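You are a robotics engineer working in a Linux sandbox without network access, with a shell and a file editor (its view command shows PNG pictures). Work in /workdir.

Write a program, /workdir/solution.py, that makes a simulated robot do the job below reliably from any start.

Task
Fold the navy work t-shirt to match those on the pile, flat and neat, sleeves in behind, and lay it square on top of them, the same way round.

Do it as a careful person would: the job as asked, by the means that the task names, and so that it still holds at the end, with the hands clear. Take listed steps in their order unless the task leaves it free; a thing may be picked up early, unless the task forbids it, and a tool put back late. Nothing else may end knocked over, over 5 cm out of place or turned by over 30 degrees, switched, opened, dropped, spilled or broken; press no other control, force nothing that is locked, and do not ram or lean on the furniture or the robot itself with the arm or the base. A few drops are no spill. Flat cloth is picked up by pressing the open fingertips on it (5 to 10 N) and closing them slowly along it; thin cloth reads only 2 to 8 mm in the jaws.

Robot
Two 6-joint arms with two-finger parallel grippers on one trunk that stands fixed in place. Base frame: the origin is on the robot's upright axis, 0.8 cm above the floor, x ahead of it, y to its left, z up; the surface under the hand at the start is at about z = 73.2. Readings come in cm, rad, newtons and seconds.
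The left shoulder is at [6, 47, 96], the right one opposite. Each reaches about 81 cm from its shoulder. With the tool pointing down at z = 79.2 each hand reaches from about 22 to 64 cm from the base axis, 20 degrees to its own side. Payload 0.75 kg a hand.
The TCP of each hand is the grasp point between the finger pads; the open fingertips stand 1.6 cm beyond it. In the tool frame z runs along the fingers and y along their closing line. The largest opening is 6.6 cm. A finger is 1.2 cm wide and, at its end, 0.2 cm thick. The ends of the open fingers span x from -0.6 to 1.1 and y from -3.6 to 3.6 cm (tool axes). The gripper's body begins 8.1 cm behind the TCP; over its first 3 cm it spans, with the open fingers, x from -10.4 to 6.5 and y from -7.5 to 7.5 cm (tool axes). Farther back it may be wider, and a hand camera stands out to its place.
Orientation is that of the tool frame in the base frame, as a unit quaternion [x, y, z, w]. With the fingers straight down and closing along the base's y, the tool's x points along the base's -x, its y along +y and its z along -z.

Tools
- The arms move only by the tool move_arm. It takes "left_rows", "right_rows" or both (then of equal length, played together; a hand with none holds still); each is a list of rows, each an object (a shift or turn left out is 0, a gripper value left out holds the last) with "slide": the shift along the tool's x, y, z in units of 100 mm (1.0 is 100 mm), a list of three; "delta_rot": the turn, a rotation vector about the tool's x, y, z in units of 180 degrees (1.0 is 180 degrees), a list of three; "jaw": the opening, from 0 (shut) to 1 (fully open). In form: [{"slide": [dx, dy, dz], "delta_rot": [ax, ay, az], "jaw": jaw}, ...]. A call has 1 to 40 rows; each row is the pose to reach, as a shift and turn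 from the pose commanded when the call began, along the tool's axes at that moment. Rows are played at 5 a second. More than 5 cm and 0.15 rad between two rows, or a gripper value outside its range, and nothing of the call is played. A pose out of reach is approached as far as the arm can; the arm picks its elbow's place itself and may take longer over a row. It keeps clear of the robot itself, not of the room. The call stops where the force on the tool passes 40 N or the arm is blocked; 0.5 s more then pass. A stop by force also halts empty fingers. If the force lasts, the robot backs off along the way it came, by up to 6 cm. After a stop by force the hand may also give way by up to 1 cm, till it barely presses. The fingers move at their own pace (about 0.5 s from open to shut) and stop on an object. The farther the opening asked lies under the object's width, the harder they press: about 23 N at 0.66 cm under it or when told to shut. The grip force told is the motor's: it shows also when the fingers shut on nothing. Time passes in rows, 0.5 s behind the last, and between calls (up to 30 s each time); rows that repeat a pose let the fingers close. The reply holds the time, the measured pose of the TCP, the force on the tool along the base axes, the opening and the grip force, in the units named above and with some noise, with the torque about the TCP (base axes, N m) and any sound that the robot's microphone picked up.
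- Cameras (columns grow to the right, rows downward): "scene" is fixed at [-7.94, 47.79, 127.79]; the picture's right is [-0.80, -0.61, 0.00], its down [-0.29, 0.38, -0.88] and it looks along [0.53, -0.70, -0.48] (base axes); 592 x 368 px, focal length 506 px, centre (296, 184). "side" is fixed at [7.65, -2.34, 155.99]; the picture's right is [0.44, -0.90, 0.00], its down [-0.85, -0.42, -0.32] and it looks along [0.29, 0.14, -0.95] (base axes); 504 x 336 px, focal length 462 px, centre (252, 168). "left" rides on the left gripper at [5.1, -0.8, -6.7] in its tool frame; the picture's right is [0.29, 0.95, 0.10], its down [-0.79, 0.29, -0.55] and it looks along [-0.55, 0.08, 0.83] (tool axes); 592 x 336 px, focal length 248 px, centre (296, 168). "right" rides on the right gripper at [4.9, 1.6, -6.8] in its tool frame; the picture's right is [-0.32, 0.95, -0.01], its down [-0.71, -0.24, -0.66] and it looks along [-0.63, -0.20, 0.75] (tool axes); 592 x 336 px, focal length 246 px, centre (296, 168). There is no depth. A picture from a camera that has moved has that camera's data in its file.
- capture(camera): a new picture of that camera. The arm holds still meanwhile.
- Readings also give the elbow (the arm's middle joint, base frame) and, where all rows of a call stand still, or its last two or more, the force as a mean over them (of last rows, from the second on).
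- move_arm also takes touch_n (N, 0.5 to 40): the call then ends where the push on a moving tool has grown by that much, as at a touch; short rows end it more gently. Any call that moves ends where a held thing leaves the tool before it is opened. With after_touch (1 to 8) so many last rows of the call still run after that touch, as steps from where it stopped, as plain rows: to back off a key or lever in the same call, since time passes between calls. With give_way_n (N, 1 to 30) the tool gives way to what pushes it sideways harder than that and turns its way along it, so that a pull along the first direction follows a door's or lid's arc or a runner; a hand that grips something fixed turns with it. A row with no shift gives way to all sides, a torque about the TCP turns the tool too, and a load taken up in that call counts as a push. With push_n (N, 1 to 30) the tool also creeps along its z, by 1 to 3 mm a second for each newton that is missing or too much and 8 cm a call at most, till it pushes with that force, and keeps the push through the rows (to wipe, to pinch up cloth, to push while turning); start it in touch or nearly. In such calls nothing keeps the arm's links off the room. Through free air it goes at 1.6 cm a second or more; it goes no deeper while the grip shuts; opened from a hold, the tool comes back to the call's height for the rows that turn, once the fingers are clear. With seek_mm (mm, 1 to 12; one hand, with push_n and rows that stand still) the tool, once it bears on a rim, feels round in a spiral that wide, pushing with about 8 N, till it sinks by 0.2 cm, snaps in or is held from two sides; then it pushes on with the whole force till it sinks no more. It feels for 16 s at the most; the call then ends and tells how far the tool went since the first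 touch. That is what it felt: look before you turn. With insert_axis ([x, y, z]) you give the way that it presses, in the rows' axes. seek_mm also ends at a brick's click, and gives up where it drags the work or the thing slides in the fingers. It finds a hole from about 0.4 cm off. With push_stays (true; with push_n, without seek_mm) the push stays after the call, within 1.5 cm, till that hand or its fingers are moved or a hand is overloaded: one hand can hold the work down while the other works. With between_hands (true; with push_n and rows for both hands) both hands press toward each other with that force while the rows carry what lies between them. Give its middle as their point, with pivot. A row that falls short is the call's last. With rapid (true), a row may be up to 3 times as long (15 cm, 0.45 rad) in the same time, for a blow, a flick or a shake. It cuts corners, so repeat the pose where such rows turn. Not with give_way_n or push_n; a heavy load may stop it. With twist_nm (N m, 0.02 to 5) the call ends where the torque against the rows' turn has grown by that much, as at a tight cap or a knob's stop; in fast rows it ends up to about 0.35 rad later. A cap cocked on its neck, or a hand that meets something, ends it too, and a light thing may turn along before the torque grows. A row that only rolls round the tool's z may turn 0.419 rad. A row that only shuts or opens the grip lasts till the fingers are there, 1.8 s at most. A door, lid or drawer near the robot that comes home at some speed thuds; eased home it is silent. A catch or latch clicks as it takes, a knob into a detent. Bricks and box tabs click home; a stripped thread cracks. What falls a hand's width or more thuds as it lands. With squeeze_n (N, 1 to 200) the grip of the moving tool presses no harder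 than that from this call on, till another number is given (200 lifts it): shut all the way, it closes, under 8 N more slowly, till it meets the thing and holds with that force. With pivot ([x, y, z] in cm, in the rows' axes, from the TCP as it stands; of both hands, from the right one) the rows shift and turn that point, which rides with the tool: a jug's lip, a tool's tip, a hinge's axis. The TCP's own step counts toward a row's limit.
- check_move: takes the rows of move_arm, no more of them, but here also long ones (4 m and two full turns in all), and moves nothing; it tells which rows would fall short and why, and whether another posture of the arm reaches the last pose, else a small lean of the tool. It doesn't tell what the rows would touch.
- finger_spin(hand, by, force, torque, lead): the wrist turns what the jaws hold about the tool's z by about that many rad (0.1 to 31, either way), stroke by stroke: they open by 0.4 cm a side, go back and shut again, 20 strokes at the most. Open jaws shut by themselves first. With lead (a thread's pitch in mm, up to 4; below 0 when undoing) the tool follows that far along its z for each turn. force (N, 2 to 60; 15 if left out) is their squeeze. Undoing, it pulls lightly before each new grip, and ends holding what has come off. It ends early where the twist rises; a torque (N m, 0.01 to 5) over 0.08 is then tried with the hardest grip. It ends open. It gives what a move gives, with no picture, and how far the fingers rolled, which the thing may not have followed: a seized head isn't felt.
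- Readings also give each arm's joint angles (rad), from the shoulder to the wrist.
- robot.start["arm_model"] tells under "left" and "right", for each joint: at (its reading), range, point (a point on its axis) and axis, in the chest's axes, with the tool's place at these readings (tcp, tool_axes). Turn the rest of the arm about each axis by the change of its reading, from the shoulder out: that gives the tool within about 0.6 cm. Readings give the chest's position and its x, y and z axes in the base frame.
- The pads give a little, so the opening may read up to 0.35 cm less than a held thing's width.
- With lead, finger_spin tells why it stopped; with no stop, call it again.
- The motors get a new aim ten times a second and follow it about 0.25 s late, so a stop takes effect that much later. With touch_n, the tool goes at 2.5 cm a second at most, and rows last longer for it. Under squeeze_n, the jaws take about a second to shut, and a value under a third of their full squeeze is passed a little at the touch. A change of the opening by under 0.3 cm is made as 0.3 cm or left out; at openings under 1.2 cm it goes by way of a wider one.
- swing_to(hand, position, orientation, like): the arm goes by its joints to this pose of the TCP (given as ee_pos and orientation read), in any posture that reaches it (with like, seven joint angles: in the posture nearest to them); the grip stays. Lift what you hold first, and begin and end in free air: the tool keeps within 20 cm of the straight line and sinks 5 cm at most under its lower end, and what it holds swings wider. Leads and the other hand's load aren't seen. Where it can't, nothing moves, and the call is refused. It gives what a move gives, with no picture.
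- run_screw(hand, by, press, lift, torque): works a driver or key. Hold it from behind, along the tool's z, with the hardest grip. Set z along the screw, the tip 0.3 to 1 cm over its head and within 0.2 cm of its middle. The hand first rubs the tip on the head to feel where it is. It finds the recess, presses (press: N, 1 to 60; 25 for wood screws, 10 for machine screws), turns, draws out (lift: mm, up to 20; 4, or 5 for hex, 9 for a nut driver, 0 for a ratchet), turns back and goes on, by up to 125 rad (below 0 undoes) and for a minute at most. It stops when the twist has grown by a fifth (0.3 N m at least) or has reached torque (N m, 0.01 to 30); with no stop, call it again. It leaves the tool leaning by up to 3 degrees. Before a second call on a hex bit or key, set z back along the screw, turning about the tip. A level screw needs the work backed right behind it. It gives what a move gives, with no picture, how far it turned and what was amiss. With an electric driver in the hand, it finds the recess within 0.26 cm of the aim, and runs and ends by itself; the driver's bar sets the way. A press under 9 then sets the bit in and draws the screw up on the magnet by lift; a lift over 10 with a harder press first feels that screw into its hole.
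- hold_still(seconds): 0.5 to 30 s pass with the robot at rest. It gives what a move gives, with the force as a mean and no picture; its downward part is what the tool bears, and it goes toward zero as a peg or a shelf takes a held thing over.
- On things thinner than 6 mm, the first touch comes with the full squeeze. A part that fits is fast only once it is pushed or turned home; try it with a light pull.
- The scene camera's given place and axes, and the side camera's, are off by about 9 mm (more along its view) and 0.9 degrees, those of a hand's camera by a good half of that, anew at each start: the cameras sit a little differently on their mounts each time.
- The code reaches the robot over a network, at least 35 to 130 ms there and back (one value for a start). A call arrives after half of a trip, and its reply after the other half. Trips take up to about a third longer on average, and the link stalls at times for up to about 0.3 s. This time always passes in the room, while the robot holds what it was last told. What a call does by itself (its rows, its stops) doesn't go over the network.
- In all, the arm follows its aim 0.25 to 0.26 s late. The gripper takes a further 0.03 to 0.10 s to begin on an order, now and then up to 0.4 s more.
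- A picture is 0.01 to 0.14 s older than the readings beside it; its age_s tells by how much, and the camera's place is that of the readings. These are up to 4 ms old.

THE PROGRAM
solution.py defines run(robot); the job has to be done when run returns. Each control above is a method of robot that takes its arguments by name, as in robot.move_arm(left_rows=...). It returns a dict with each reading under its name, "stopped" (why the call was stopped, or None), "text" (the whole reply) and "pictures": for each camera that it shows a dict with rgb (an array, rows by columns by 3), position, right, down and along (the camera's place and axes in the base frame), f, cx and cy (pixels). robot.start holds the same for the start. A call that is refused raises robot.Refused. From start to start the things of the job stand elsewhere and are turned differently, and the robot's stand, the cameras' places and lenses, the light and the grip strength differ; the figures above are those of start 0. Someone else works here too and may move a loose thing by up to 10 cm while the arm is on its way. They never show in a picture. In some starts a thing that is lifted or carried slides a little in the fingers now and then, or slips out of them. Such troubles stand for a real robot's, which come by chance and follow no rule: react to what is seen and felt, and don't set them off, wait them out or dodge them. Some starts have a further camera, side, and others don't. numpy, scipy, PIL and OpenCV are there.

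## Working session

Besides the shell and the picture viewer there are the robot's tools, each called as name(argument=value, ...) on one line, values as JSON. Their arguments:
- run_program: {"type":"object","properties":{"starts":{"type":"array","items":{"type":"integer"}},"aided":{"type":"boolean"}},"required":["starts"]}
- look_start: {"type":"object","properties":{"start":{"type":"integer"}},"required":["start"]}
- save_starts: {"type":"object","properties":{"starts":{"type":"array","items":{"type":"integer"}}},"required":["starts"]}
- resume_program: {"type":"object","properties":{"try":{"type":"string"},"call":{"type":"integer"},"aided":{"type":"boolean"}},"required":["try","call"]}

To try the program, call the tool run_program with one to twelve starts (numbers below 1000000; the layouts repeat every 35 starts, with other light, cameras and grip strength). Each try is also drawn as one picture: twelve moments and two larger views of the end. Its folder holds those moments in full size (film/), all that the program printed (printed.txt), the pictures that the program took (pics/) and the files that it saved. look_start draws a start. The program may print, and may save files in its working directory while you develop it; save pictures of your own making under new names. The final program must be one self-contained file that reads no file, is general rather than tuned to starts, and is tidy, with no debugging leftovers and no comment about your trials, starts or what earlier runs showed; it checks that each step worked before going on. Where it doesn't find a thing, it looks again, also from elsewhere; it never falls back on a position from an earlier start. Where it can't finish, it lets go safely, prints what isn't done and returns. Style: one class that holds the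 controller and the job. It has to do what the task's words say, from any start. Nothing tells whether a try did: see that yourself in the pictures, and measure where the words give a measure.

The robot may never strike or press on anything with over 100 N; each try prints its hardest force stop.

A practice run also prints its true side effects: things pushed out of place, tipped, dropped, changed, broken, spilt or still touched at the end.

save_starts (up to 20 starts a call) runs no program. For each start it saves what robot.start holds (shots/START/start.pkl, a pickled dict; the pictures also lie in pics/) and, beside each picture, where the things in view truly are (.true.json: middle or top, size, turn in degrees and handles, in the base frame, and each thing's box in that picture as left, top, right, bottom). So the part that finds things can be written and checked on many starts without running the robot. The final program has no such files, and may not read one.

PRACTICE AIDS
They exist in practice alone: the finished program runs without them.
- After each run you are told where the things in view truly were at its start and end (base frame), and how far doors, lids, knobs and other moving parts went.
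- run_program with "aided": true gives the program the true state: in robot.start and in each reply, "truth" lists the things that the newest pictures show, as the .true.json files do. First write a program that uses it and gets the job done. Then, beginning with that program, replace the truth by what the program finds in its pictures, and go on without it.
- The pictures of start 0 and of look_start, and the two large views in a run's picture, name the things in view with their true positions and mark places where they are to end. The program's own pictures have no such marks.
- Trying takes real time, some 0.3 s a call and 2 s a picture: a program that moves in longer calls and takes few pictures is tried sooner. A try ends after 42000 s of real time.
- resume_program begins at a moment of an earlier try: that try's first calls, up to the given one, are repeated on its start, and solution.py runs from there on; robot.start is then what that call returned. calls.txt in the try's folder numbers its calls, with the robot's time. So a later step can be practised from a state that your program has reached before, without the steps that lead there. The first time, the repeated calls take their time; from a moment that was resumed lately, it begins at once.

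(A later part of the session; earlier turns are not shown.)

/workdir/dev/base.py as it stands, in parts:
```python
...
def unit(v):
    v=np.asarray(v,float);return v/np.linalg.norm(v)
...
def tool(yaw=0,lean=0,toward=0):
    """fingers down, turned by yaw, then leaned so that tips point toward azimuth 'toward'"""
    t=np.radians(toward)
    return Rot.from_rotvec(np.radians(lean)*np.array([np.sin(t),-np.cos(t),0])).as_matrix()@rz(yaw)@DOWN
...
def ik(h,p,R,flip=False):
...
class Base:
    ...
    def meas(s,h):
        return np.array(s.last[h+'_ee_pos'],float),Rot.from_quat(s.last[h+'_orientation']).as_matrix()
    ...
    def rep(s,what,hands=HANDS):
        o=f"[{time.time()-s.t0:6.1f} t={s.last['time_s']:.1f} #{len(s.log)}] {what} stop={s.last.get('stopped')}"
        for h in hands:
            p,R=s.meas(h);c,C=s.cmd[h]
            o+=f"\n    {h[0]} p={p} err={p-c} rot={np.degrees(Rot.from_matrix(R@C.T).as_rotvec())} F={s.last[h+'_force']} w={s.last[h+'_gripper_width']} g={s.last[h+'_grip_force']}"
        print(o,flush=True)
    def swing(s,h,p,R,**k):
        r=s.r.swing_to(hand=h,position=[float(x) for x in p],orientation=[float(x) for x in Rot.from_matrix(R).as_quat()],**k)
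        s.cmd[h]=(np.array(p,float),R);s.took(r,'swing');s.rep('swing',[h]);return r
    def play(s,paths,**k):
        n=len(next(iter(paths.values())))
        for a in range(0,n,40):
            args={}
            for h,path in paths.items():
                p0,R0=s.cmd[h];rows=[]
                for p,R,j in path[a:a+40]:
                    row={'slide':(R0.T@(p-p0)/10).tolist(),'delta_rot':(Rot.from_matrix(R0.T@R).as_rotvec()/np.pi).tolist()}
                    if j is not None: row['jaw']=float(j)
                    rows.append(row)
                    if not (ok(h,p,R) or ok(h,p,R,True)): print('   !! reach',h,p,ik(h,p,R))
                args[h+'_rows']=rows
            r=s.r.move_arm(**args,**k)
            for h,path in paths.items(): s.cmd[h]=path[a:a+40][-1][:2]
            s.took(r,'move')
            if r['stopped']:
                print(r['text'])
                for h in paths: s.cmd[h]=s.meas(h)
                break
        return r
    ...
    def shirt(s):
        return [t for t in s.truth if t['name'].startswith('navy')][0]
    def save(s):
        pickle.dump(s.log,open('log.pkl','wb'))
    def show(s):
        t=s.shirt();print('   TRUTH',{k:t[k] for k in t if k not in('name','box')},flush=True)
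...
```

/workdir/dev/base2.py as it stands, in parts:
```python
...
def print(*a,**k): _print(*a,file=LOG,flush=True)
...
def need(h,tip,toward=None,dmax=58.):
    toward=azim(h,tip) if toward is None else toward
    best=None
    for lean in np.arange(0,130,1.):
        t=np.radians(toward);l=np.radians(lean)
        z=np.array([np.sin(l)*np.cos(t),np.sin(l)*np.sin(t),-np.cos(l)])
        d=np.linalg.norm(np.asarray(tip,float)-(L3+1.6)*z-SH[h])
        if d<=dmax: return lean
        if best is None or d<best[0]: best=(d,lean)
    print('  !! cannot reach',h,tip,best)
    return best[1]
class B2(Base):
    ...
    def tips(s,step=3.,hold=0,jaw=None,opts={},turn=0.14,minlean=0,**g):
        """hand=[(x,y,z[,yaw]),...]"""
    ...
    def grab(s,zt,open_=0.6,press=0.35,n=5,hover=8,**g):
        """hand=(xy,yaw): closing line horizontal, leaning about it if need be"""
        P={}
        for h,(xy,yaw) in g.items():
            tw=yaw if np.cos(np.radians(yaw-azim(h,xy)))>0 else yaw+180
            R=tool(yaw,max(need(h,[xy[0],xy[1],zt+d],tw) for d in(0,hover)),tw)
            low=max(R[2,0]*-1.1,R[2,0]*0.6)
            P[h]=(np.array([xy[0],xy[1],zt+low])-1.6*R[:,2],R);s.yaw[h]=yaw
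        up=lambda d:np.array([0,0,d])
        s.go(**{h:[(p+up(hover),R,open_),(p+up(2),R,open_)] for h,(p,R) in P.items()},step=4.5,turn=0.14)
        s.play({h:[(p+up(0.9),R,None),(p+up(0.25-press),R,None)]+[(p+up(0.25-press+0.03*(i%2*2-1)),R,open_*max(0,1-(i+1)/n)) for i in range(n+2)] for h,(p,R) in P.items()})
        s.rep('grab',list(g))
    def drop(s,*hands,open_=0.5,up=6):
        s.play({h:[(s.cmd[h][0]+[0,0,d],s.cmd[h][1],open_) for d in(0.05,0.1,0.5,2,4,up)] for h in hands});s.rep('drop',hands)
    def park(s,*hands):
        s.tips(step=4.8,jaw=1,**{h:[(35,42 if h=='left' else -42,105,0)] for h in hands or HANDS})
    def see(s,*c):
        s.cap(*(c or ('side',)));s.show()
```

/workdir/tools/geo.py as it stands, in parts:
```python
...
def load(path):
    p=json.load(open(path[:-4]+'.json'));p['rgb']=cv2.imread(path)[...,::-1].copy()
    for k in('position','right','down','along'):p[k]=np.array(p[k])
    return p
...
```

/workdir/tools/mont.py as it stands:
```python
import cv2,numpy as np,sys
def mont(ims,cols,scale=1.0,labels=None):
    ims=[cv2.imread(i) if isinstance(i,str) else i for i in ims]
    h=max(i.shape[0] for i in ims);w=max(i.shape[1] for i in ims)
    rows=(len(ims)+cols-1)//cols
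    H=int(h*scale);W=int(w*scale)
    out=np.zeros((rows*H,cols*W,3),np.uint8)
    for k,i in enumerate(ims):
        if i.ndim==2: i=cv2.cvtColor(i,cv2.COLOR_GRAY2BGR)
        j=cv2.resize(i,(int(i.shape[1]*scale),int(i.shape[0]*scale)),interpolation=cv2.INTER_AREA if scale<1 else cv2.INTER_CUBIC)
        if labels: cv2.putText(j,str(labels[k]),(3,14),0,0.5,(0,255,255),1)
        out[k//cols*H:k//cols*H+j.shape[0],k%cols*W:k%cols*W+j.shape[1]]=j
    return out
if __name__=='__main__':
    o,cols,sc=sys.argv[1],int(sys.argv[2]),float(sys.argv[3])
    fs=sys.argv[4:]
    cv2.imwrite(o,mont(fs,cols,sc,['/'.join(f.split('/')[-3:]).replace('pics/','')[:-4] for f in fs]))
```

run_program(starts=[9,5,30,3], aided=true)

```text
start 9: the program ran to its end; ended at 24 s after 13 calls; force stops 0; side effects: none; picture: runs/008_start9/film.png
truly, at the start (base frame, cm): navy work t-shirt middle [41.7, 12.8, 74.9], its own corners (two of the hem, then the upper outer ends) [[34.5, -5.5, 73.4], [22.4, 21.6, 73.6], [40.2, 37.0, 73.7], [50.4, -4.1, 75.6]], the middle of its top edge [52.8, 20.8, 74.0], 32% lying open; folded work t-shirt middle [52.0, -32.7, 76.1], turned -82.0 degrees; folded work t-shirt middle [52.5, -33.0, 74.1], turned -84.0 degrees
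truly, at the end (base frame, cm): navy work t-shirt middle [41.7, 12.8, 74.9], its own corners (two of the hem, then the upper outer ends) [[34.5, -6.1, 73.4], [22.4, 21.6, 73.6], [40.2, 37.0, 73.6], [50.4, -4.1, 75.6]], the middle of its top edge [52.8, 20.8, 74.0], 32% lying open; folded work t-shirt middle [52.0, -32.7, 76.1], turned -82.0 degrees; folded work t-shirt middle [52.5, -33.0, 74.1], turned -84.0 degrees

start 5: the program ran to its end; ended at 26 s after 13 calls; force stops 0; side effects: none; picture: runs/008_start5/film.png
truly, at the start (base frame, cm): navy work t-shirt middle [47.8, 12.5, 75.1], its own corners (two of the hem, then the upper outer ends) [[32.1, 0.7, 73.6], [36.1, 30.1, 73.8], [59.4, 33.8, 73.8], [46.3, -6.5, 75.8]], the middle of its top edge [61.5, 13.4, 74.2], 31% lying open
truly, at the end (base frame, cm): navy work t-shirt middle [34.4, -14.4, 73.9], its own corners (two of the hem, then the upper outer ends) [[21.7, -32.7, 60.9], [27.7, -15.9, 79.9], [47.2, 7.9, 73.8], [26.0, -25.4, 60.6]], the middle of its top edge [38.5, -8.0, 73.6], 23% lying open

start 30: the program ran to its end; ended at 28 s after 16 calls; force stops 0; side effects: none; picture: runs/008_start30/film.png
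truly, at the start (base frame, cm): navy work t-shirt middle [46.3, 2.4, 75.4], its own corners (two of the hem, then the upper outer ends) [[33.7, -12.7, 73.8], [30.8, 16.9, 74.1], [52.6, 25.9, 74.1], [49.2, -16.4, 76.1]], the middle of its top edge [59.4, 6.5, 74.5], 32% lying open; folded work t-shirt middle [46.8, -39.6, 76.6], turned -102.0 degrees; folded work t-shirt middle [47.0, -40.8, 74.6], turned -105.0 degrees
truly, at the end (base frame, cm): navy work t-shirt middle [58.9, 9.0, 74.8], its own corners (two of the hem, then the upper outer ends) [[37.9, -21.3, 73.9], [34.1, 23.9, 73.8], [67.0, 45.6, 74.0], [68.0, -16.6, 73.8]], the middle of its top edge [62.1, 15.5, 73.8], 52% lying open; folded work t-shirt middle [46.8, -39.6, 76.6], turned -102.0 degrees; folded work t-shirt middle [47.0, -40.8, 74.6], turned -105.0 degrees

start 3: the program ran to its end; ended at 27 s after 13 calls; force stops 0; side effects: none; picture: runs/008_start3/film.png
truly, at the start (base frame, cm): navy work t-shirt middle [35.2, 6.4, 75.3], its own corners (two of the hem, then the upper outer ends) [[22.8, -8.9, 73.7], [19.6, 20.6, 74.0], [41.2, 29.9, 74.0], [38.4, -12.5, 76.0]], the middle of its top edge [48.3, 10.5, 74.4], 32% lying open; folded work t-shirt middle [49.1, -37.3, 76.5], turned -84.0 degrees; folded work t-shirt middle [49.8, -37.9, 74.5], turned -86.0 degrees
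truly, at the end (base frame, cm): navy work t-shirt middle [49.9, 13.7, 74.4], its own corners (two of the hem, then the upper outer ends) [[30.7, -20.2, 73.7], [22.4, 25.7, 73.8], [59.3, 51.1, 73.9], [63.2, -8.6, 73.7]], the middle of its top edge [49.0, 17.8, 73.7], 58% lying open; folded work t-shirt middle [49.1, -37.7, 76.5], turned -86.0 degrees; folded work t-shirt middle [49.8, -38.3, 74.5], turned -87.0 degrees; punch comb middle [40.5, 67.7, 77.1], turned -85.0 degrees; punch comb middle [40.1, 72.4, 77.2], turned -85.0 degrees; punch comb middle [39.7, 77.2, 77.2], turned -85.0 degrees
```

```bash
cd /workdir; for d in runs/008*; do echo $d; grep -h 'TRUTH\|!!\|stop=s' $d/log.txt | sed "s/.*'top_z/top_z/" | cut -c1-250; tail -2 $d/log.txt | head -1; done; python3 tools/mont.py view/a.png 4 0.9 $(ls runs/008*/pics/*side.png | grep -v /000_)
```

```text
runs/008_start3
top_z': 80.4, 'own_corners': [[22.8, -8.9, 73.7], [19.6, 20.6, 74.0], [41.2, 29.9, 74.0], [38.4, -12.5, 76.0]], 'lies_open': 0.32, 'neck': [48.3, 10.5, 74.4]}
top_z': 110.7, 'own_corners': [[26.3, -18.3, 73.8], [21.8, 24.4, 73.8], [39.3, 46.9, 109.9], [41.0, -23.8, 95.4]], 'lies_open': 0.3, 'neck': [43.0, 10.4, 97.8]}
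top_z': 79.3, 'own_corners': [[27.2, -19.2, 73.8], [22.7, 25.4, 73.8], [60.7, 46.6, 78.3], [48.7, -22.6, 73.7]], 'lies_open': 0.56, 'neck': [51.4, 11.0, 73.7]}
top_z': 78.3, 'own_corners': [[30.7, -20.2, 73.7], [22.4, 25.7, 73.8], [59.3, 51.1, 73.9], [63.2, -8.6, 73.7]], 'lies_open': 0.58, 'neck': [49.0, 17.8, 73.7]}
[ 416.4 #13] cap ('side', 'scene')
runs/008_start30
top_z': 80.5, 'own_corners': [[33.7, -12.7, 73.8], [30.8, 16.9, 74.1], [52.6, 25.9, 74.1], [49.2, -16.4, 76.1]], 'lies_open': 0.32, 'neck': [59.4, 6.5, 74.5]}
top_z': 111.0, 'own_corners': [[29.8, -12.6, 73.8], [26.4, 17.3, 73.8], [39.3, 45.6, 110.2], [38.3, -26.2, 108.9]], 'lies_open': 0.19, 'neck': [41.9, 8.7, 97.9]}
top_z': 147.0, 'own_corners': [[35.3, -19.5, 101.8], [36.0, 23.9, 99.6], [35.5, 46.1, 145.0], [36.3, -25.9, 143.0]], 'lies_open': 0.14, 'neck': [41.0, 9.7, 134.3]}
   !! reach left [ 30.12  47.98 132.45] (array([-0.04, -0.19,  0.  ,  0.8 , -0.  ,  2.19, -1.09]), np.float64(57.876565700745765))
   !! reach left [ 32.52  47.99 129.47] (array([-0.04, -0.13,  0.  ,  0.86, -0.  ,  2.18, -1.08]), np.float64(57.27703239066988))
   !! reach left [ 34.93  47.99 126.48] (array([-0.03, -0.06,  0.  ,  0.89, -0.  ,  2.19, -1.08]), np.float64(56.93868184265286))
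   !! reach left [ 37.33  48.   123.5 ] (array([-0.03,  0.04,  0.  ,  0.9 , -0.  ,  2.2 , -1.08]), np.float64(56.895765903780365))
top_z': 79.7, 'own_corners': [[36.4, -20.8, 73.9], [34.7, 23.6, 73.8], [64.6, 45.6, 78.6], [63.6, -24.9, 78.0]], 'lies_open': 0.47, 'neck': [62.5, 9.9, 73.8]}
top_z': 78.2, 'own_corners': [[37.9, -21.3, 73.9], [34.1, 23.9, 73.8], [67.0, 45.6, 74.0], [68.0, -16.6, 73.8]], 'lies_open': 0.52, 'neck': [62.1, 15.5, 73.8]}
[ 422.7 #16] cap ('side', 'scene')
runs/008_start5
top_z': 80.2, 'own_corners': [[32.1, 0.7, 73.6], [36.1, 30.1, 73.8], [59.4, 33.8, 73.8], [46.3, -6.5, 75.8]], 'lies_open': 0.31, 'neck': [61.5, 13.4, 74.2]}
top_z': 148.3, 'own_corners': [[44.4, -16.0, 144.9], [45.1, 26.7, 146.4], [44.7, 25.3, 92.1], [45.2, -21.0, 92.3]], 'lies_open': 0.1, 'neck': [49.6, 2.8, 83.4]}
   !! reach right [ 22.78 -26.28 129.52] (array([ 0.88, -0.12,  0.  ,  0.84,  0.01,  2.19,  0.24]), np.float64(57.43998903819824))
   !! reach right [ 22.72 -26.64 127.89] (array([ 0.88, -0.1 ,  0.  ,  0.88,  0.01,  2.25,  0.21]), np.float64(57.077774801749044))
   !! reach right [ 22.67 -27.   126.27] (array([ 0.88, -0.08,  0.  ,  0.93,  0.  ,  2.29,  0.18]), np.float64(56.590681997029236))
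   !! reach right [ 22.44 -27.67 124.04] (array([ 0.87, -0.17,  0.  ,  1.12, -0.  ,  2.19,  0.14]), np.float64(54.31891746953107))
top_z': 128.2, 'own_corners': [[22.1, -26.9, 126.5], [54.0, 4.8, 125.4], [47.2, 8.4, 73.6], [21.6, -28.1, 71.0]], 'lies_open': 0.18, 'neck': [38.9, -7.7, 73.6]}
top_z': 81.7, 'own_corners': [[21.6, -32.7, 60.9], [27.7, -15.9, 79.9], [47.2, 7.9, 73.8], [26.2, -25.3, 60.6]], 'lies_open': 0.23, 'neck': [38.5, -8.0, 73.6]}
[ 380.2 #13] cap ('side', 'scene')
runs/008_start9
top_z': 80.0, 'own_corners': [[34.5, -5.5, 73.4], [22.4, 21.6, 73.6], [40.2, 37.0, 73.7], [50.4, -4.1, 75.6]], 'lies_open': 0.32, 'neck': [52.8, 20.8, 74.0]}
top_z': 80.0, 'own_corners': [[34.5, -6.1, 73.4], [22.4, 21.6, 73.6], [40.2, 37.0, 73.6], [50.4, -4.1, 75.6]], 'lies_open': 0.32, 'neck': [52.8, 20.8, 74.0]}
top_z': 80.0, 'own_corners': [[34.5, -6.1, 73.4], [22.4, 21.6, 73.6], [40.2, 37.0, 73.6], [50.4, -4.1, 75.6]], 'lies_open': 0.32, 'neck': [52.8, 20.8, 74.0]}
top_z': 80.0, 'own_corners': [[34.5, -6.1, 73.4], [22.4, 21.6, 73.6], [40.2, 37.0, 73.6], [50.4, -4.1, 75.6]], 'lies_open': 0.32, 'neck': [52.8, 20.8, 74.0]}
[  66.2 #13] cap ('side', 'scene')
```

View /workdir/view/a.png

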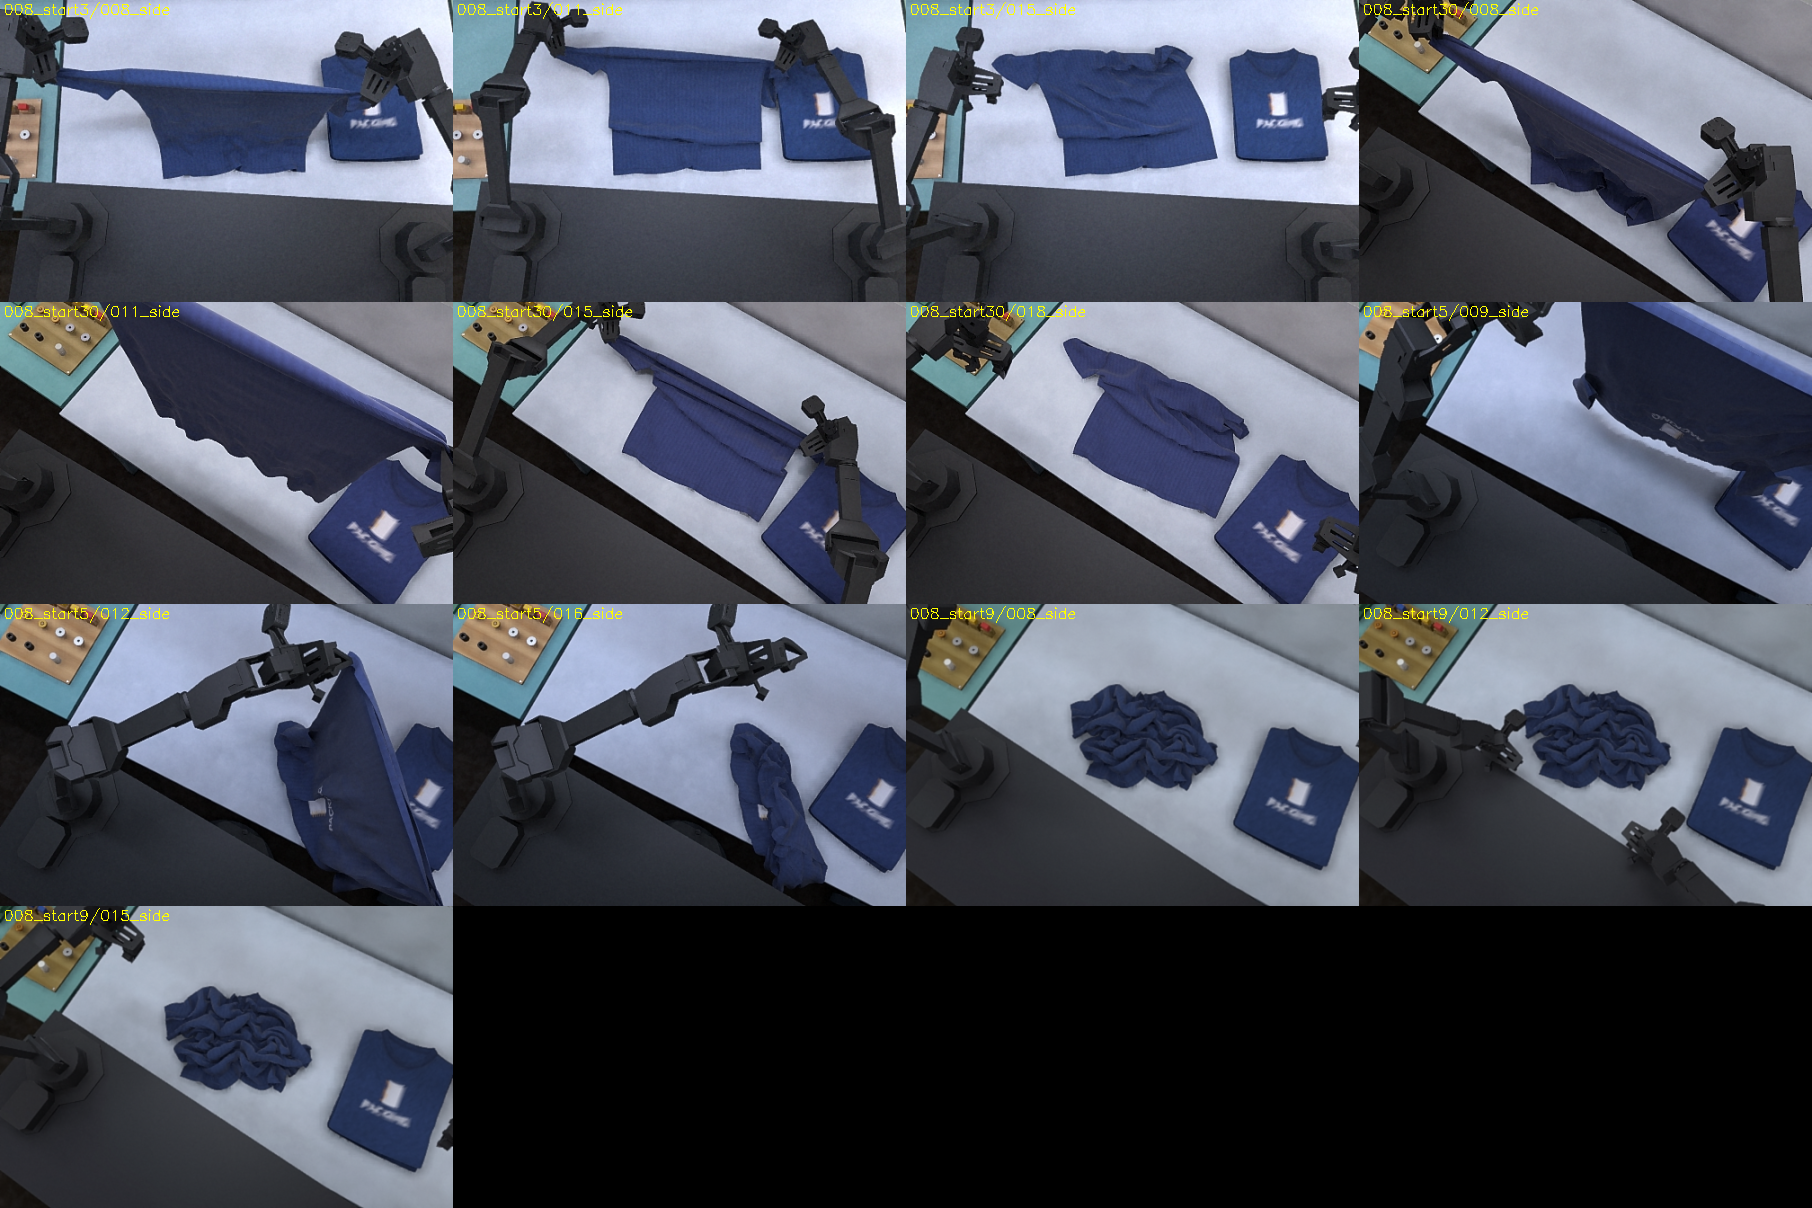

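```bash
cd /workdir; for s in 9 3; do grep -v 'TRUTH\|!!\|^left_\|^right_\|^chest\|cap' runs/008_start$s/log.txt | cut -c1-200 | sed -n '5,25p'; echo; done;  grep -v 'TRUTH\|!!\|^left_\|^right_\|^chest\|cap' runs/008_start5/log.txt | cut -c1-400 | sed -n '8,22p'; python3 tools/mont.py view/a.png 2 1.8 runs/008_start3/pics/01[15]_side.png runs/008_start3/pics/01*scene.png runs/008_start5/pics/010_scene.png
```

```text
[   9.6 t=4.5 #3] go stop=None
    l p=[24.19 21.02 76.83] err=[0.15 0.17 0.03] rot=[0.34 0.34 0.11] F=[1.3, -0.1, 2.1] w=4.0 g=0.1
    r p=[34.99 -4.29 76.31] err=[-0.17 -0.47 -0.49] rot=[-1.26  0.8   0.34] F=[-1.7, -2.3, 1.3] w=4.0 g=0.0
[  27.7 t=5.5 #4] grab stop=None
    l p=[24.14 21.08 75.49] err=[0.1  0.23 0.82] rot=[0.23 0.34 0.11] F=[0.4, -0.4, 1.6] w=4.0 g=0.0
    r p=[35.19 -3.97 74.99] err=[ 0.03 -0.15  0.32] rot=[-0.34  0.34  0.34] F=[-2.9, -5.1, 11.9] w=3.98 g=0.1
[  56.2 t=11.6 #5] go stop=None
    l p=[ 44.14  28.02 148.  ] err=[ 0.57 -0.68 -0.11] rot=[ 0.59  1.76 -0.23] F=[1.9, -1.9, 3.1] w=4.0 g=0.0
    r p=[ 44.25 -19.45 146.9 ] err=[ 0.55  0.48 -1.07] rot=[-1.1   1.86  0.19] F=[-4.4, -2.5, -6.5] w=4.0 g=0.1
[  62.0 t=19.0 #8] go stop=None
    l p=[20.08 32.05 79.75] err=[0.08 0.05 3.45] rot=[0.11 0.23 0.11] F=[2.1, -0.6, 1.1] w=4.0 g=0.0
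    r p=[ 20.07 -15.05  79.69] err=[ 0.07 -0.05  3.39] rot=[-0.11 -0.11  0.46] F=[1.7, 0.1, 4.8] w=4.0 g=0.1
[  63.9 t=21.3 #10] drop stop=None
    l p=[19.57 32.59 84.92] err=[-0.43  0.59  2.62] rot=[1.15 1.15 0.34] F=[-0.4, 1.9, -1.5] w=3.29 g=0.0
    r p=[ 19.84 -15.91  84.34] err=[-0.16 -0.91  2.04] rot=[-2.06  0.57 -0.11] F=[0.0, -0.9, -2.1] w=3.29 g=0.1
[  65.4 t=23.7 #11] go stop=None
    l p=[ 34.46  41.87 108.98] err=[-0.54 -0.13  2.38] rot=[ 0.11  1.26 -0.23] F=[-3.3, 1.5, -1.5] w=6.61 g=0.1
    r p=[ 34.49 -41.7  109.17] err=[-0.51  0.3   2.57] rot=[-0.34  1.03 -0.34] F=[-3.0, 0.2, -2.2] w=6.61 g=0.1

[  10.6 t=5.0 #3] go stop=None
    l p=[40.54 27.96 77.07] err=[-0.21 -0.2  -0.13] rot=[ 0.39  0.44 -0.  ] F=[0.1, -0.9, 1.3] w=4.0 g=0.0
    r p=[ 38.06 -10.97  76.98] err=[-0.04 -0.24 -0.22] rot=[-0.44  0.54 -0.67] F=[0.8, 0.6, 1.8] w=4.0 g=0.1
[ 210.6 t=13.5 #4] grab stop=None
    l p=[40.87 27.89 75.41] err=[ 0.12 -0.27  0.34] rot=[-0.23 -0.4  -0.26] F=[0.3, 0.2, 14.7] w=0.29 g=33.0
    r p=[ 38.03 -10.28  75.67] err=[-0.07  0.45  0.6 ] rot=[ 0.68 -0.27  0.16] F=[-1.7, 0.4, 12.8] w=0.17 g=33.4
[ 279.3 t=17.1 #5] go stop=None
    l p=[ 39.93  45.3  110.61] err=[-0.07 -2.7  -0.99] rot=[-1.91  1.5  -3.34] F=[-3.1, -11.9, -2.5] w=0.29 g=32.9
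    r p=[ 38.96 -25.33 110.01] err=[-1.04  2.67 -1.59] rot=[0.63 2.35 3.5 ] F=[-0.2, 12.4, -1.9] w=0.16 g=32.8
[ 388.8 t=22.2 #8] go stop=None
    l p=[61.16 45.26 79.05] err=[-0.84 -2.74 -1.15] rot=[-1.5   1.53 -2.26] F=[-5.4, -6.6, -0.4] w=0.29 g=33.0
    r p=[ 60.04 -24.13  79.59] err=[-1.85  3.91 -0.61] rot=[1.03 1.18 3.04] F=[-7.8, 5.0, 5.1] w=0.16 g=32.9
[ 414.0 t=24.5 #10] drop stop=None
    l p=[61.13 48.18 83.54] err=[-0.87  0.18 -2.66] rot=[-0.19  2.89 -0.16] F=[0.4, 0.1, -1.8] w=3.28 g=0.1
    r p=[ 61.21 -28.44  83.09] err=[-0.68 -0.4  -3.11] rot=[-1.08  3.24 -0.41] F=[0.7, 0.3, -1.9] w=3.25 g=0.1
[ 415.5 t=26.9 #11] go stop=None
    l p=[ 35.17  42.04 105.77] err=[ 0.17  0.04 -0.83] rot=[ 0.23  1.03 -0.34] F=[2.3, -0.7, 1.1] w=6.58 g=0.1
    r p=[ 35.09 -41.85 105.97] err=[ 0.09  0.15 -0.63] rot=[-0.34  1.03  0.92] F=[3.4, 0.9, 1.6] w=6.55 g=0.1

[ 155.9 t=13.0 #4] grab stop=None
    l p=[36.97 28.53 75.17] err=[-0.13 -0.07  0.3 ] rot=[-0.34 -0.23  0.  ] F=[-2.6, 0.9, 14.5] w=0.23 g=32.6
    r p=[33.57  2.09 75.37] err=[0.03 0.31 0.5 ] rot=[ 0.8  -0.46  0.11] F=[-0.2, 0.5, 10.1] w=0.34 g=33.5
[ 263.1 t=19.1 #5] go stop=None
    l p=[ 44.26  27.2  146.81] err=[ 0.69 -1.5  -1.3 ] rot=[ 0.42  2.37 -1.87] F=[1.4, -6.6, 3.2] w=0.23 g=33.0
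    r p=[ 43.81 -17.96 146.55] err=[ 0.11  1.97 -1.42] rot=[-1.26  2.47  1.73] F=[-4.4, 2.1, -7.3] w=0.3 g=33.2
[ 323.2 t=22.6 #8] go stop=None
    l p=[ 53.47   5.6  125.85] err=[-16.04 -34.45  49.43] rot=[-22.63 -47.36 -31.02] F=[-2.4, -1.2, 0.3] w=0.23 g=32.7
    r p=[ 23.04 -26.13 128.22] err=[ -2.67 -47.12  52.11] rot=[-25.33  18.27 -30.53] F=[3.2, 2.5, 1.7] w=0.3 g=33.3
[ 361.1 t=24.6 #10] drop stop=None
    l p=[ 54.5    6.68 125.43] err=[-15.01 -33.37  43.01] rot=[-21.58 -47.15 -29.53] F=[1.7, -1.3, 0.3] w=3.31 g=0.0
    r p=[ 22.91 -26.29 128.19] err=[ -2.8  -47.28  46.08] rot=[-25.97  18.52 -30.42] F=[-0.1, 0.8, 2.2] w=3.31 g=0.0
[ 377.1 t=25.5 #11] go stop=None
    l p=[ 53.33   7.29 124.49] err=[ 18.33 -34.71  17.89] rot=[-56.66 -35.03  31.59] F=[3.2, -3.4, 2.5] w=6.61 g=0.1
    r p=[ 22.99 -26.28 128.08] err=[-12.01  15.72  21.48] rot=[ 5.49 -8.3  37.87] F=[1.1, 0.9, 3.8] w=6.61 g=0.0
```

View /workdir/view/a.png

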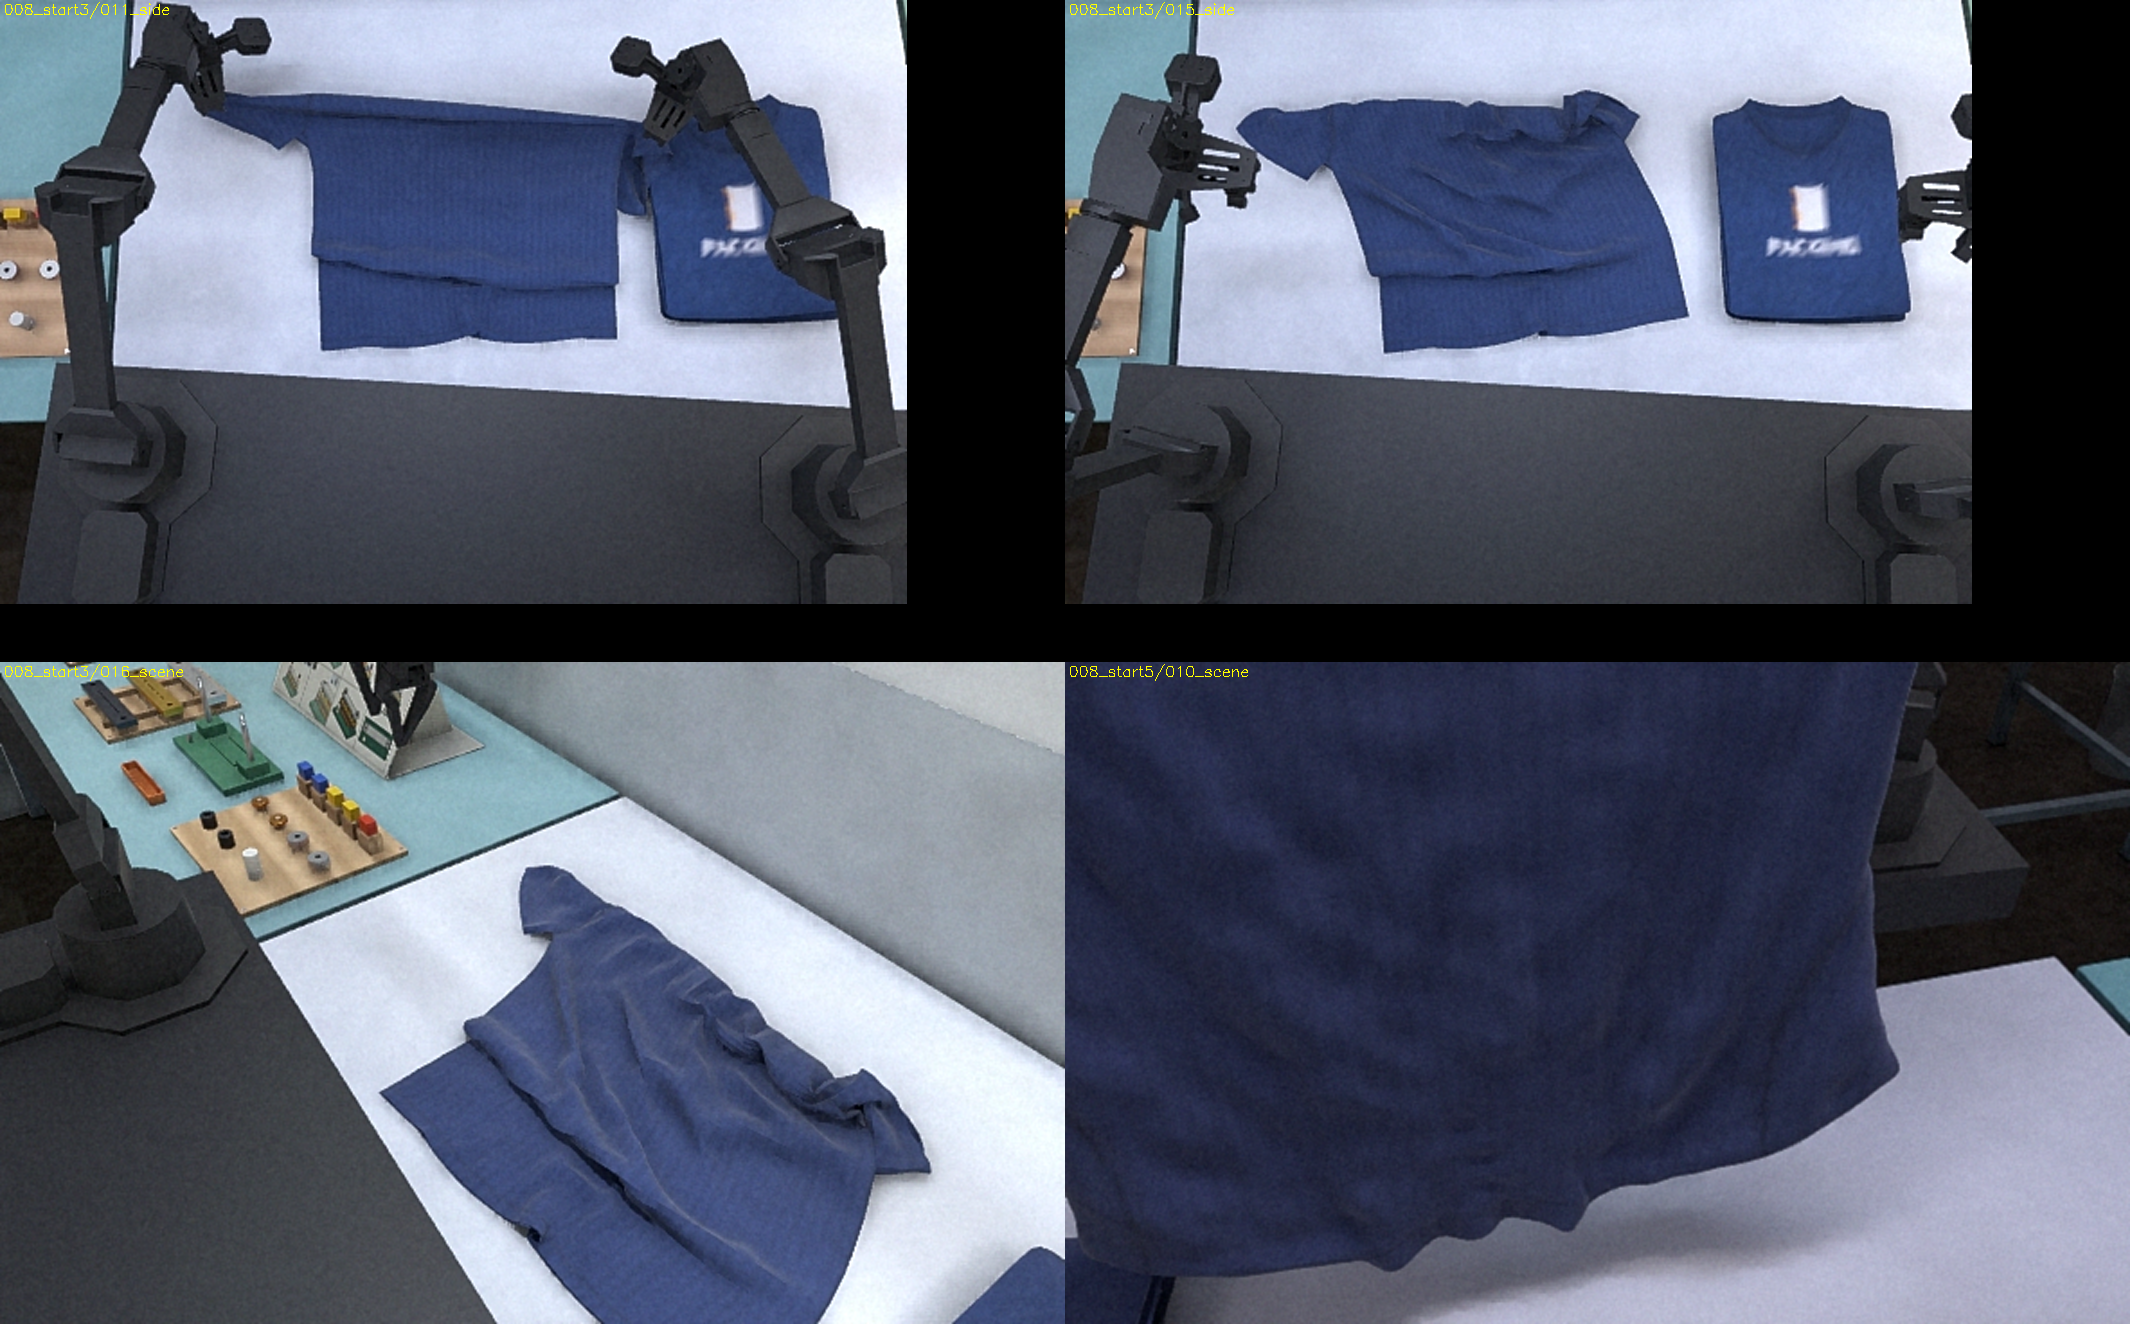

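```bash
cd /workdir; python3 - <<'E'
import pickle
for s,ks in ((9,(3,7)),(5,(7,10)),(3,(3,))):
    log=pickle.load(open(f'runs/008_start{s}/log.pkl','rb'))
    for k in ks:
        r=log[k][1]
        print(s,k,[l for l in r['text'].split('\n') if not l.startswith(('left_','right_','chest'))],[k for k in r if not k.startswith(('left_','right_','chest'))])
E
cat > dev/e5.py <<'E'
def run(robot):
    b=B2(robot)
    b.swing('left',[35,25,100],tool());b.swing('right',[35,-45,100],tool())
    def chk(h,p,R):
        p0,R0=b.cmd[h]
        rows=[{'slide':(R0.T@(q-p0)/10).tolist(),'delta_rot':(Rot.from_matrix(R0.T@R).as_rotvec()/np.pi).tolist()} for q in p]
        r=robot.check_move(**{h+'_rows':rows});return r
    for yaw,lean,tw in ((0,0,0),(-90,0,0),(0,20,180),(-90,20,180),(0,35,180),(-90,45,-90)):
        R=tool(yaw,lean,tw)
        r=chk('left',[np.array([x,15,74.])-1.6*R[:,2] for x in range(30,8,-1)],R)
        print(yaw,lean,tw,list(r),r['text'])
    b.save()
E
cat dev/base.py dev/base2.py dev/e5.py > solution.py
```

```text
9 3 ['time_s: 5.5', "left hand out of reach, approached as far as the arm can: row 2 (row 2: the arm would meet the robot's body; short by 0.9 cm and 0.0 rad)", "left joints allow a turn about the tool's z of: [0.0, -0.698]", "right joints allow a turn about the tool's z of: [2.094, -4.014]"] ['stopped', 'text', 'time_s', 'left hand out of reach, approached as far as the arm can', "left joints allow a turn about the tool's z of", "right joints allow a turn about the tool's z of", 'truth']
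9 7 ['time_s: 19.0', "right hand out of reach, approached as far as the arm can: row 32 (row 32: the arm would meet the robot's body; short by 1.1 cm and 0.0 rad)", "left joints allow a turn about the tool's z of: [0.0, 0.0]", "right joints allow a turn about the tool's z of: [0.0, 0.0]"] ['stopped', 'text', 'time_s', 'right hand out of reach, approached as far as the arm can', "left joints allow a turn about the tool's z of", "right joints allow a turn about the tool's z of", 'truth']
5 7 ['time_s: 22.6', 'right hand out of reach, approached as far as the arm can: row 14 (row 14: joint 5 at its end (1 is at the shoulder); short by 0.6 cm and 0.07 rad)', "left joints allow a turn about the tool's z of: [4.363, -1.571]", "right joints allow a turn about the tool's z of: [2.793, -3.142]"] ['stopped', 'text', 'time_s', 'right hand out of reach, approached as far as the arm can', "left joints allow a turn about the tool's z of", "right joints allow a turn about the tool's z of", 'truth']
5 10 ['time_s: 25.5', 'right hand out of reach, approached as far as the arm can: row 1 (row 1: joint 5 at its end (1 is at the shoulder); short by 2.7 cm and 0.122 rad)', "left joints allow a turn about the tool's z of: [4.363, -1.745]", "right joints allow a turn about the tool's z of: [2.793, -3.142]"] ['stopped', 'text', 'time_s', 'right hand out of reach, approached as far as the arm can', "left joints allow a turn about the tool's z of", "right joints allow a turn about the tool's z of", 'truth']
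3 3 ['time_s: 13.5', "left joints allow a turn about the tool's z of: [2.443, -3.491]", "right joints allow a turn about the tool's z of: [3.142, -2.793]"] ['stopped', 'text', 'time_s', "left joints allow a turn about the tool's z of", "right joints allow a turn about the tool's z of", 'truth']
```

run_program(starts=[9], aided=true)

```text
start 9: the program ran to its end; ended at 4 s after 8 calls; force stops 0; side effects: none; picture: runs/009_start9/film.png
truly, at the start (base frame, cm): navy work t-shirt middle [41.7, 12.8, 74.9], its own corners (two of the hem, then the upper outer ends) [[34.5, -5.5, 73.4], [22.4, 21.6, 73.6], [40.2, 37.0, 73.7], [50.4, -4.1, 75.6]], the middle of its top edge [52.8, 20.8, 74.0], 32% lying open; folded work t-shirt middle [52.0, -32.7, 76.1], turned -82.0 degrees; folded work t-shirt middle [52.5, -33.0, 74.1], turned -84.0 degrees
truly, at the end (base frame, cm): navy work t-shirt middle [41.7, 12.8, 74.9], its own corners (two of the hem, then the upper outer ends) [[34.5, -5.5, 73.4], [22.4, 21.6, 73.6], [40.2, 37.0, 73.7], [50.4, -4.1, 75.6]], the middle of its top edge [52.8, 20.8, 74.0], 32% lying open; folded work t-shirt middle [52.0, -32.7, 76.1], turned -82.0 degrees; folded work t-shirt middle [52.5, -33.0, 74.1], turned -84.0 degrees
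```

```bash
cd /workdir; cut -c1-900 runs/009*/log.txt | head -60
```

```text
[   0.7 t=1.1 #1] swing stop=None
    l p=[34.68 25.47 99.3 ] err=[-0.32  0.47 -0.7 ] rot=[0.92 1.15 0.  ] F=[-2.8, 2.8, -1.5] w=6.61 g=0.0
[   1.9 t=2.9 #2] swing stop=None
    r p=[ 35.03 -44.87  99.44] err=[ 0.03  0.13 -0.56] rot=[-0.23  1.15  0.  ] F=[2.6, 0.6, 1.3] w=6.61 g=0.1
0 0 0 ['stopped', 'text', 'left hand would fall short', 'truth', 'pictures'] left hand would fall short: row 8, 9, 10, 11, 12, 13, 14, 15, 16, 17, 18, 19, 20, 21, 22 (row 8: the arm would meet the robot's body; short by 1.0 cm and 0.0 rad; no clear posture reaches the last pose from here)
-90 0 0 ['stopped', 'text', 'left hand would fall short', 'truth', 'pictures'] left hand would fall short: row 6, 7, 8, 9, 10, 11, 12, 13, 14, 15, 16, 17, 18, 19, 20, 21, 22 (row 6: the arm would meet the robot's body; short by 0.4 cm and 0.0 rad; no clear posture reaches the last pose from here)
0 20 180 ['stopped', 'text', 'left hand would fall short', 'truth', 'pictures'] left hand would fall short: row 14, 15, 16, 17, 18, 19, 20, 21, 22 (row 14: the arm would meet the robot's body; short by 1.2 cm and 0.0 rad; no clear posture reaches the last pose from here)
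-90 20 180 ['stopped', 'text', 'left hand would fall short', 'truth', 'pictures'] left hand would fall short: row 10, 11, 12, 13, 14, 15, 16, 17, 18, 19, 20, 21, 22 (row 10: the arm would meet the robot's body; short by 0.5 cm and 0.0 rad; no clear posture reaches the last pose from here)
0 35 180 ['stopped', 'text', 'left hand would fall short', 'truth', 'pictures'] left hand would fall short: row 14, 15, 16, 17, 18, 19, 20, 21, 22 (row 14: the arm would meet the robot's body; short by 0.4 cm and 0.0 rad; no clear posture reaches the last pose from here)
-90 45 -90 ['stopped', 'text', 'left hand would fall short', 'truth', 'pictures'] left hand would fall short: row 7, 8, 9, 10, 11, 12, 13, 14, 15, 16, 17, 18, 19, 20, 21, 22 (row 7: the arm would meet the robot's body; short by 1.3 cm and 0.0 rad; no clear posture reaches the last pose from here)
```

```bash
cd /workdir
python3 - <<'E'
s=open('dev/base.py').read()
s=s.replace("""            if r['stopped']:
                print(r['text'])
                for h in paths: s.cmd[h]=s.meas(h)
                break""","""            short=[f'{k}: {v}' for k,v in r.items() if 'out of reach' in k]
            if r['stopped'] or short:
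                print('  !!',r['stopped'],short)
                for h in paths: s.cmd[h]=s.meas(h)
                s.save();raise RuntimeError(str(r['stopped'])+str(short))""")
open('dev/base.py','w').write(s)
s=open('dev/base2.py').read()
s=s.replace("        if d<=dmax: return lean\n","""        if d<=dmax:
            R=tool(0,lean,toward)
            if ik(h,np.asarray(tip,float)-1.6*z,R)[0][5]<2.08: return lean
""")
s=s.replace("""+[(p+up(0.25-press+0.03*(i%2*2-1)),R,open_*max(0,1-(i+1)/n)) for i in range(n+2)] for h,(p,R) in P.items()})
""",""" for h,(p,R) in P.items()})
        s.rep('press',list(g))
        s.play({h:[s.cmd[h]+(0,)] for h in P},squeeze_n=60)
""")
open('dev/base2.py','w').write(s)
E
cat > dev/e6.py <<'E'
def run(robot):
    b=B2(robot)
    t=b.shirt();zt=t['centre'][2]-1.7
    c=np.array(t['own_corners']);m=np.array(t['centre']);b.show()
    g=[p+1.8*unit((m-p)*[1,1,0]) for p in c]
    b.swing('right',[35,-15,90],tool());b.swing('left',[35,25,90],tool());b.yaw=dict(left=0,right=0)
    b.grab(zt,left=(g[1],0),right=(g[0],0))
    y=8;w=22.3
    def both(pts,**k): b.tips(left=[(x,y+w,zt+z) for x,z in pts],right=[(x,y-w,zt+z) for x,z in pts],**k)
    both([(34,25),(34,70),(29,70)],step=4.5,hold=3);b.see('side','left')
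    both([(29,65),(57,35),(45,23),(67,2),(68,1)],step=3.5)
    b.drop('left','right');b.park();b.see('side','scene')
    b.save()
E
cat dev/base.py dev/base2.py dev/e6.py > solution.py
cat > tools/lg.sh <<'E'
#!/bin/bash
d=${1:-$(ls -d runs/* | tail -1)}
echo $d; grep -v '\] cap' $d/log.txt | sed "s/.*'top_z/   top_z/; s/ rot=\[[^]]*\]//; s/ stop=None//" | cut -c1-220
E
chmod +x tools/lg.sh
```

```text
(no output)
```

run_program(starts=[5], aided=true)

```text
start 5: the program ran to its end; ended at 28 s after 13 calls; force stops 0; side effects: none; picture: runs/010_start5/film.png
truly, at the start (base frame, cm): navy work t-shirt middle [47.8, 12.5, 75.1], its own corners (two of the hem, then the upper outer ends) [[32.1, 0.7, 73.6], [36.1, 30.1, 73.8], [59.4, 33.8, 73.8], [46.3, -6.5, 75.8]], the middle of its top edge [61.5, 13.4, 74.2], 31% lying open
truly, at the end (base frame, cm): navy work t-shirt middle [47.9, 7.4, 74.4], its own corners (two of the hem, then the upper outer ends) [[67.3, -14.5, 76.6], [66.2, 30.2, 75.2], [32.5, 31.3, 75.0], [30.8, -15.3, 74.9]], the middle of its top edge [33.3, 7.9, 73.6], 55% lying open; folded work t-shirt middle [56.6, -35.6, 76.3], turned -97.0 degrees; folded work t-shirt middle [56.9, -36.5, 74.3], turned -99.0 degrees
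```

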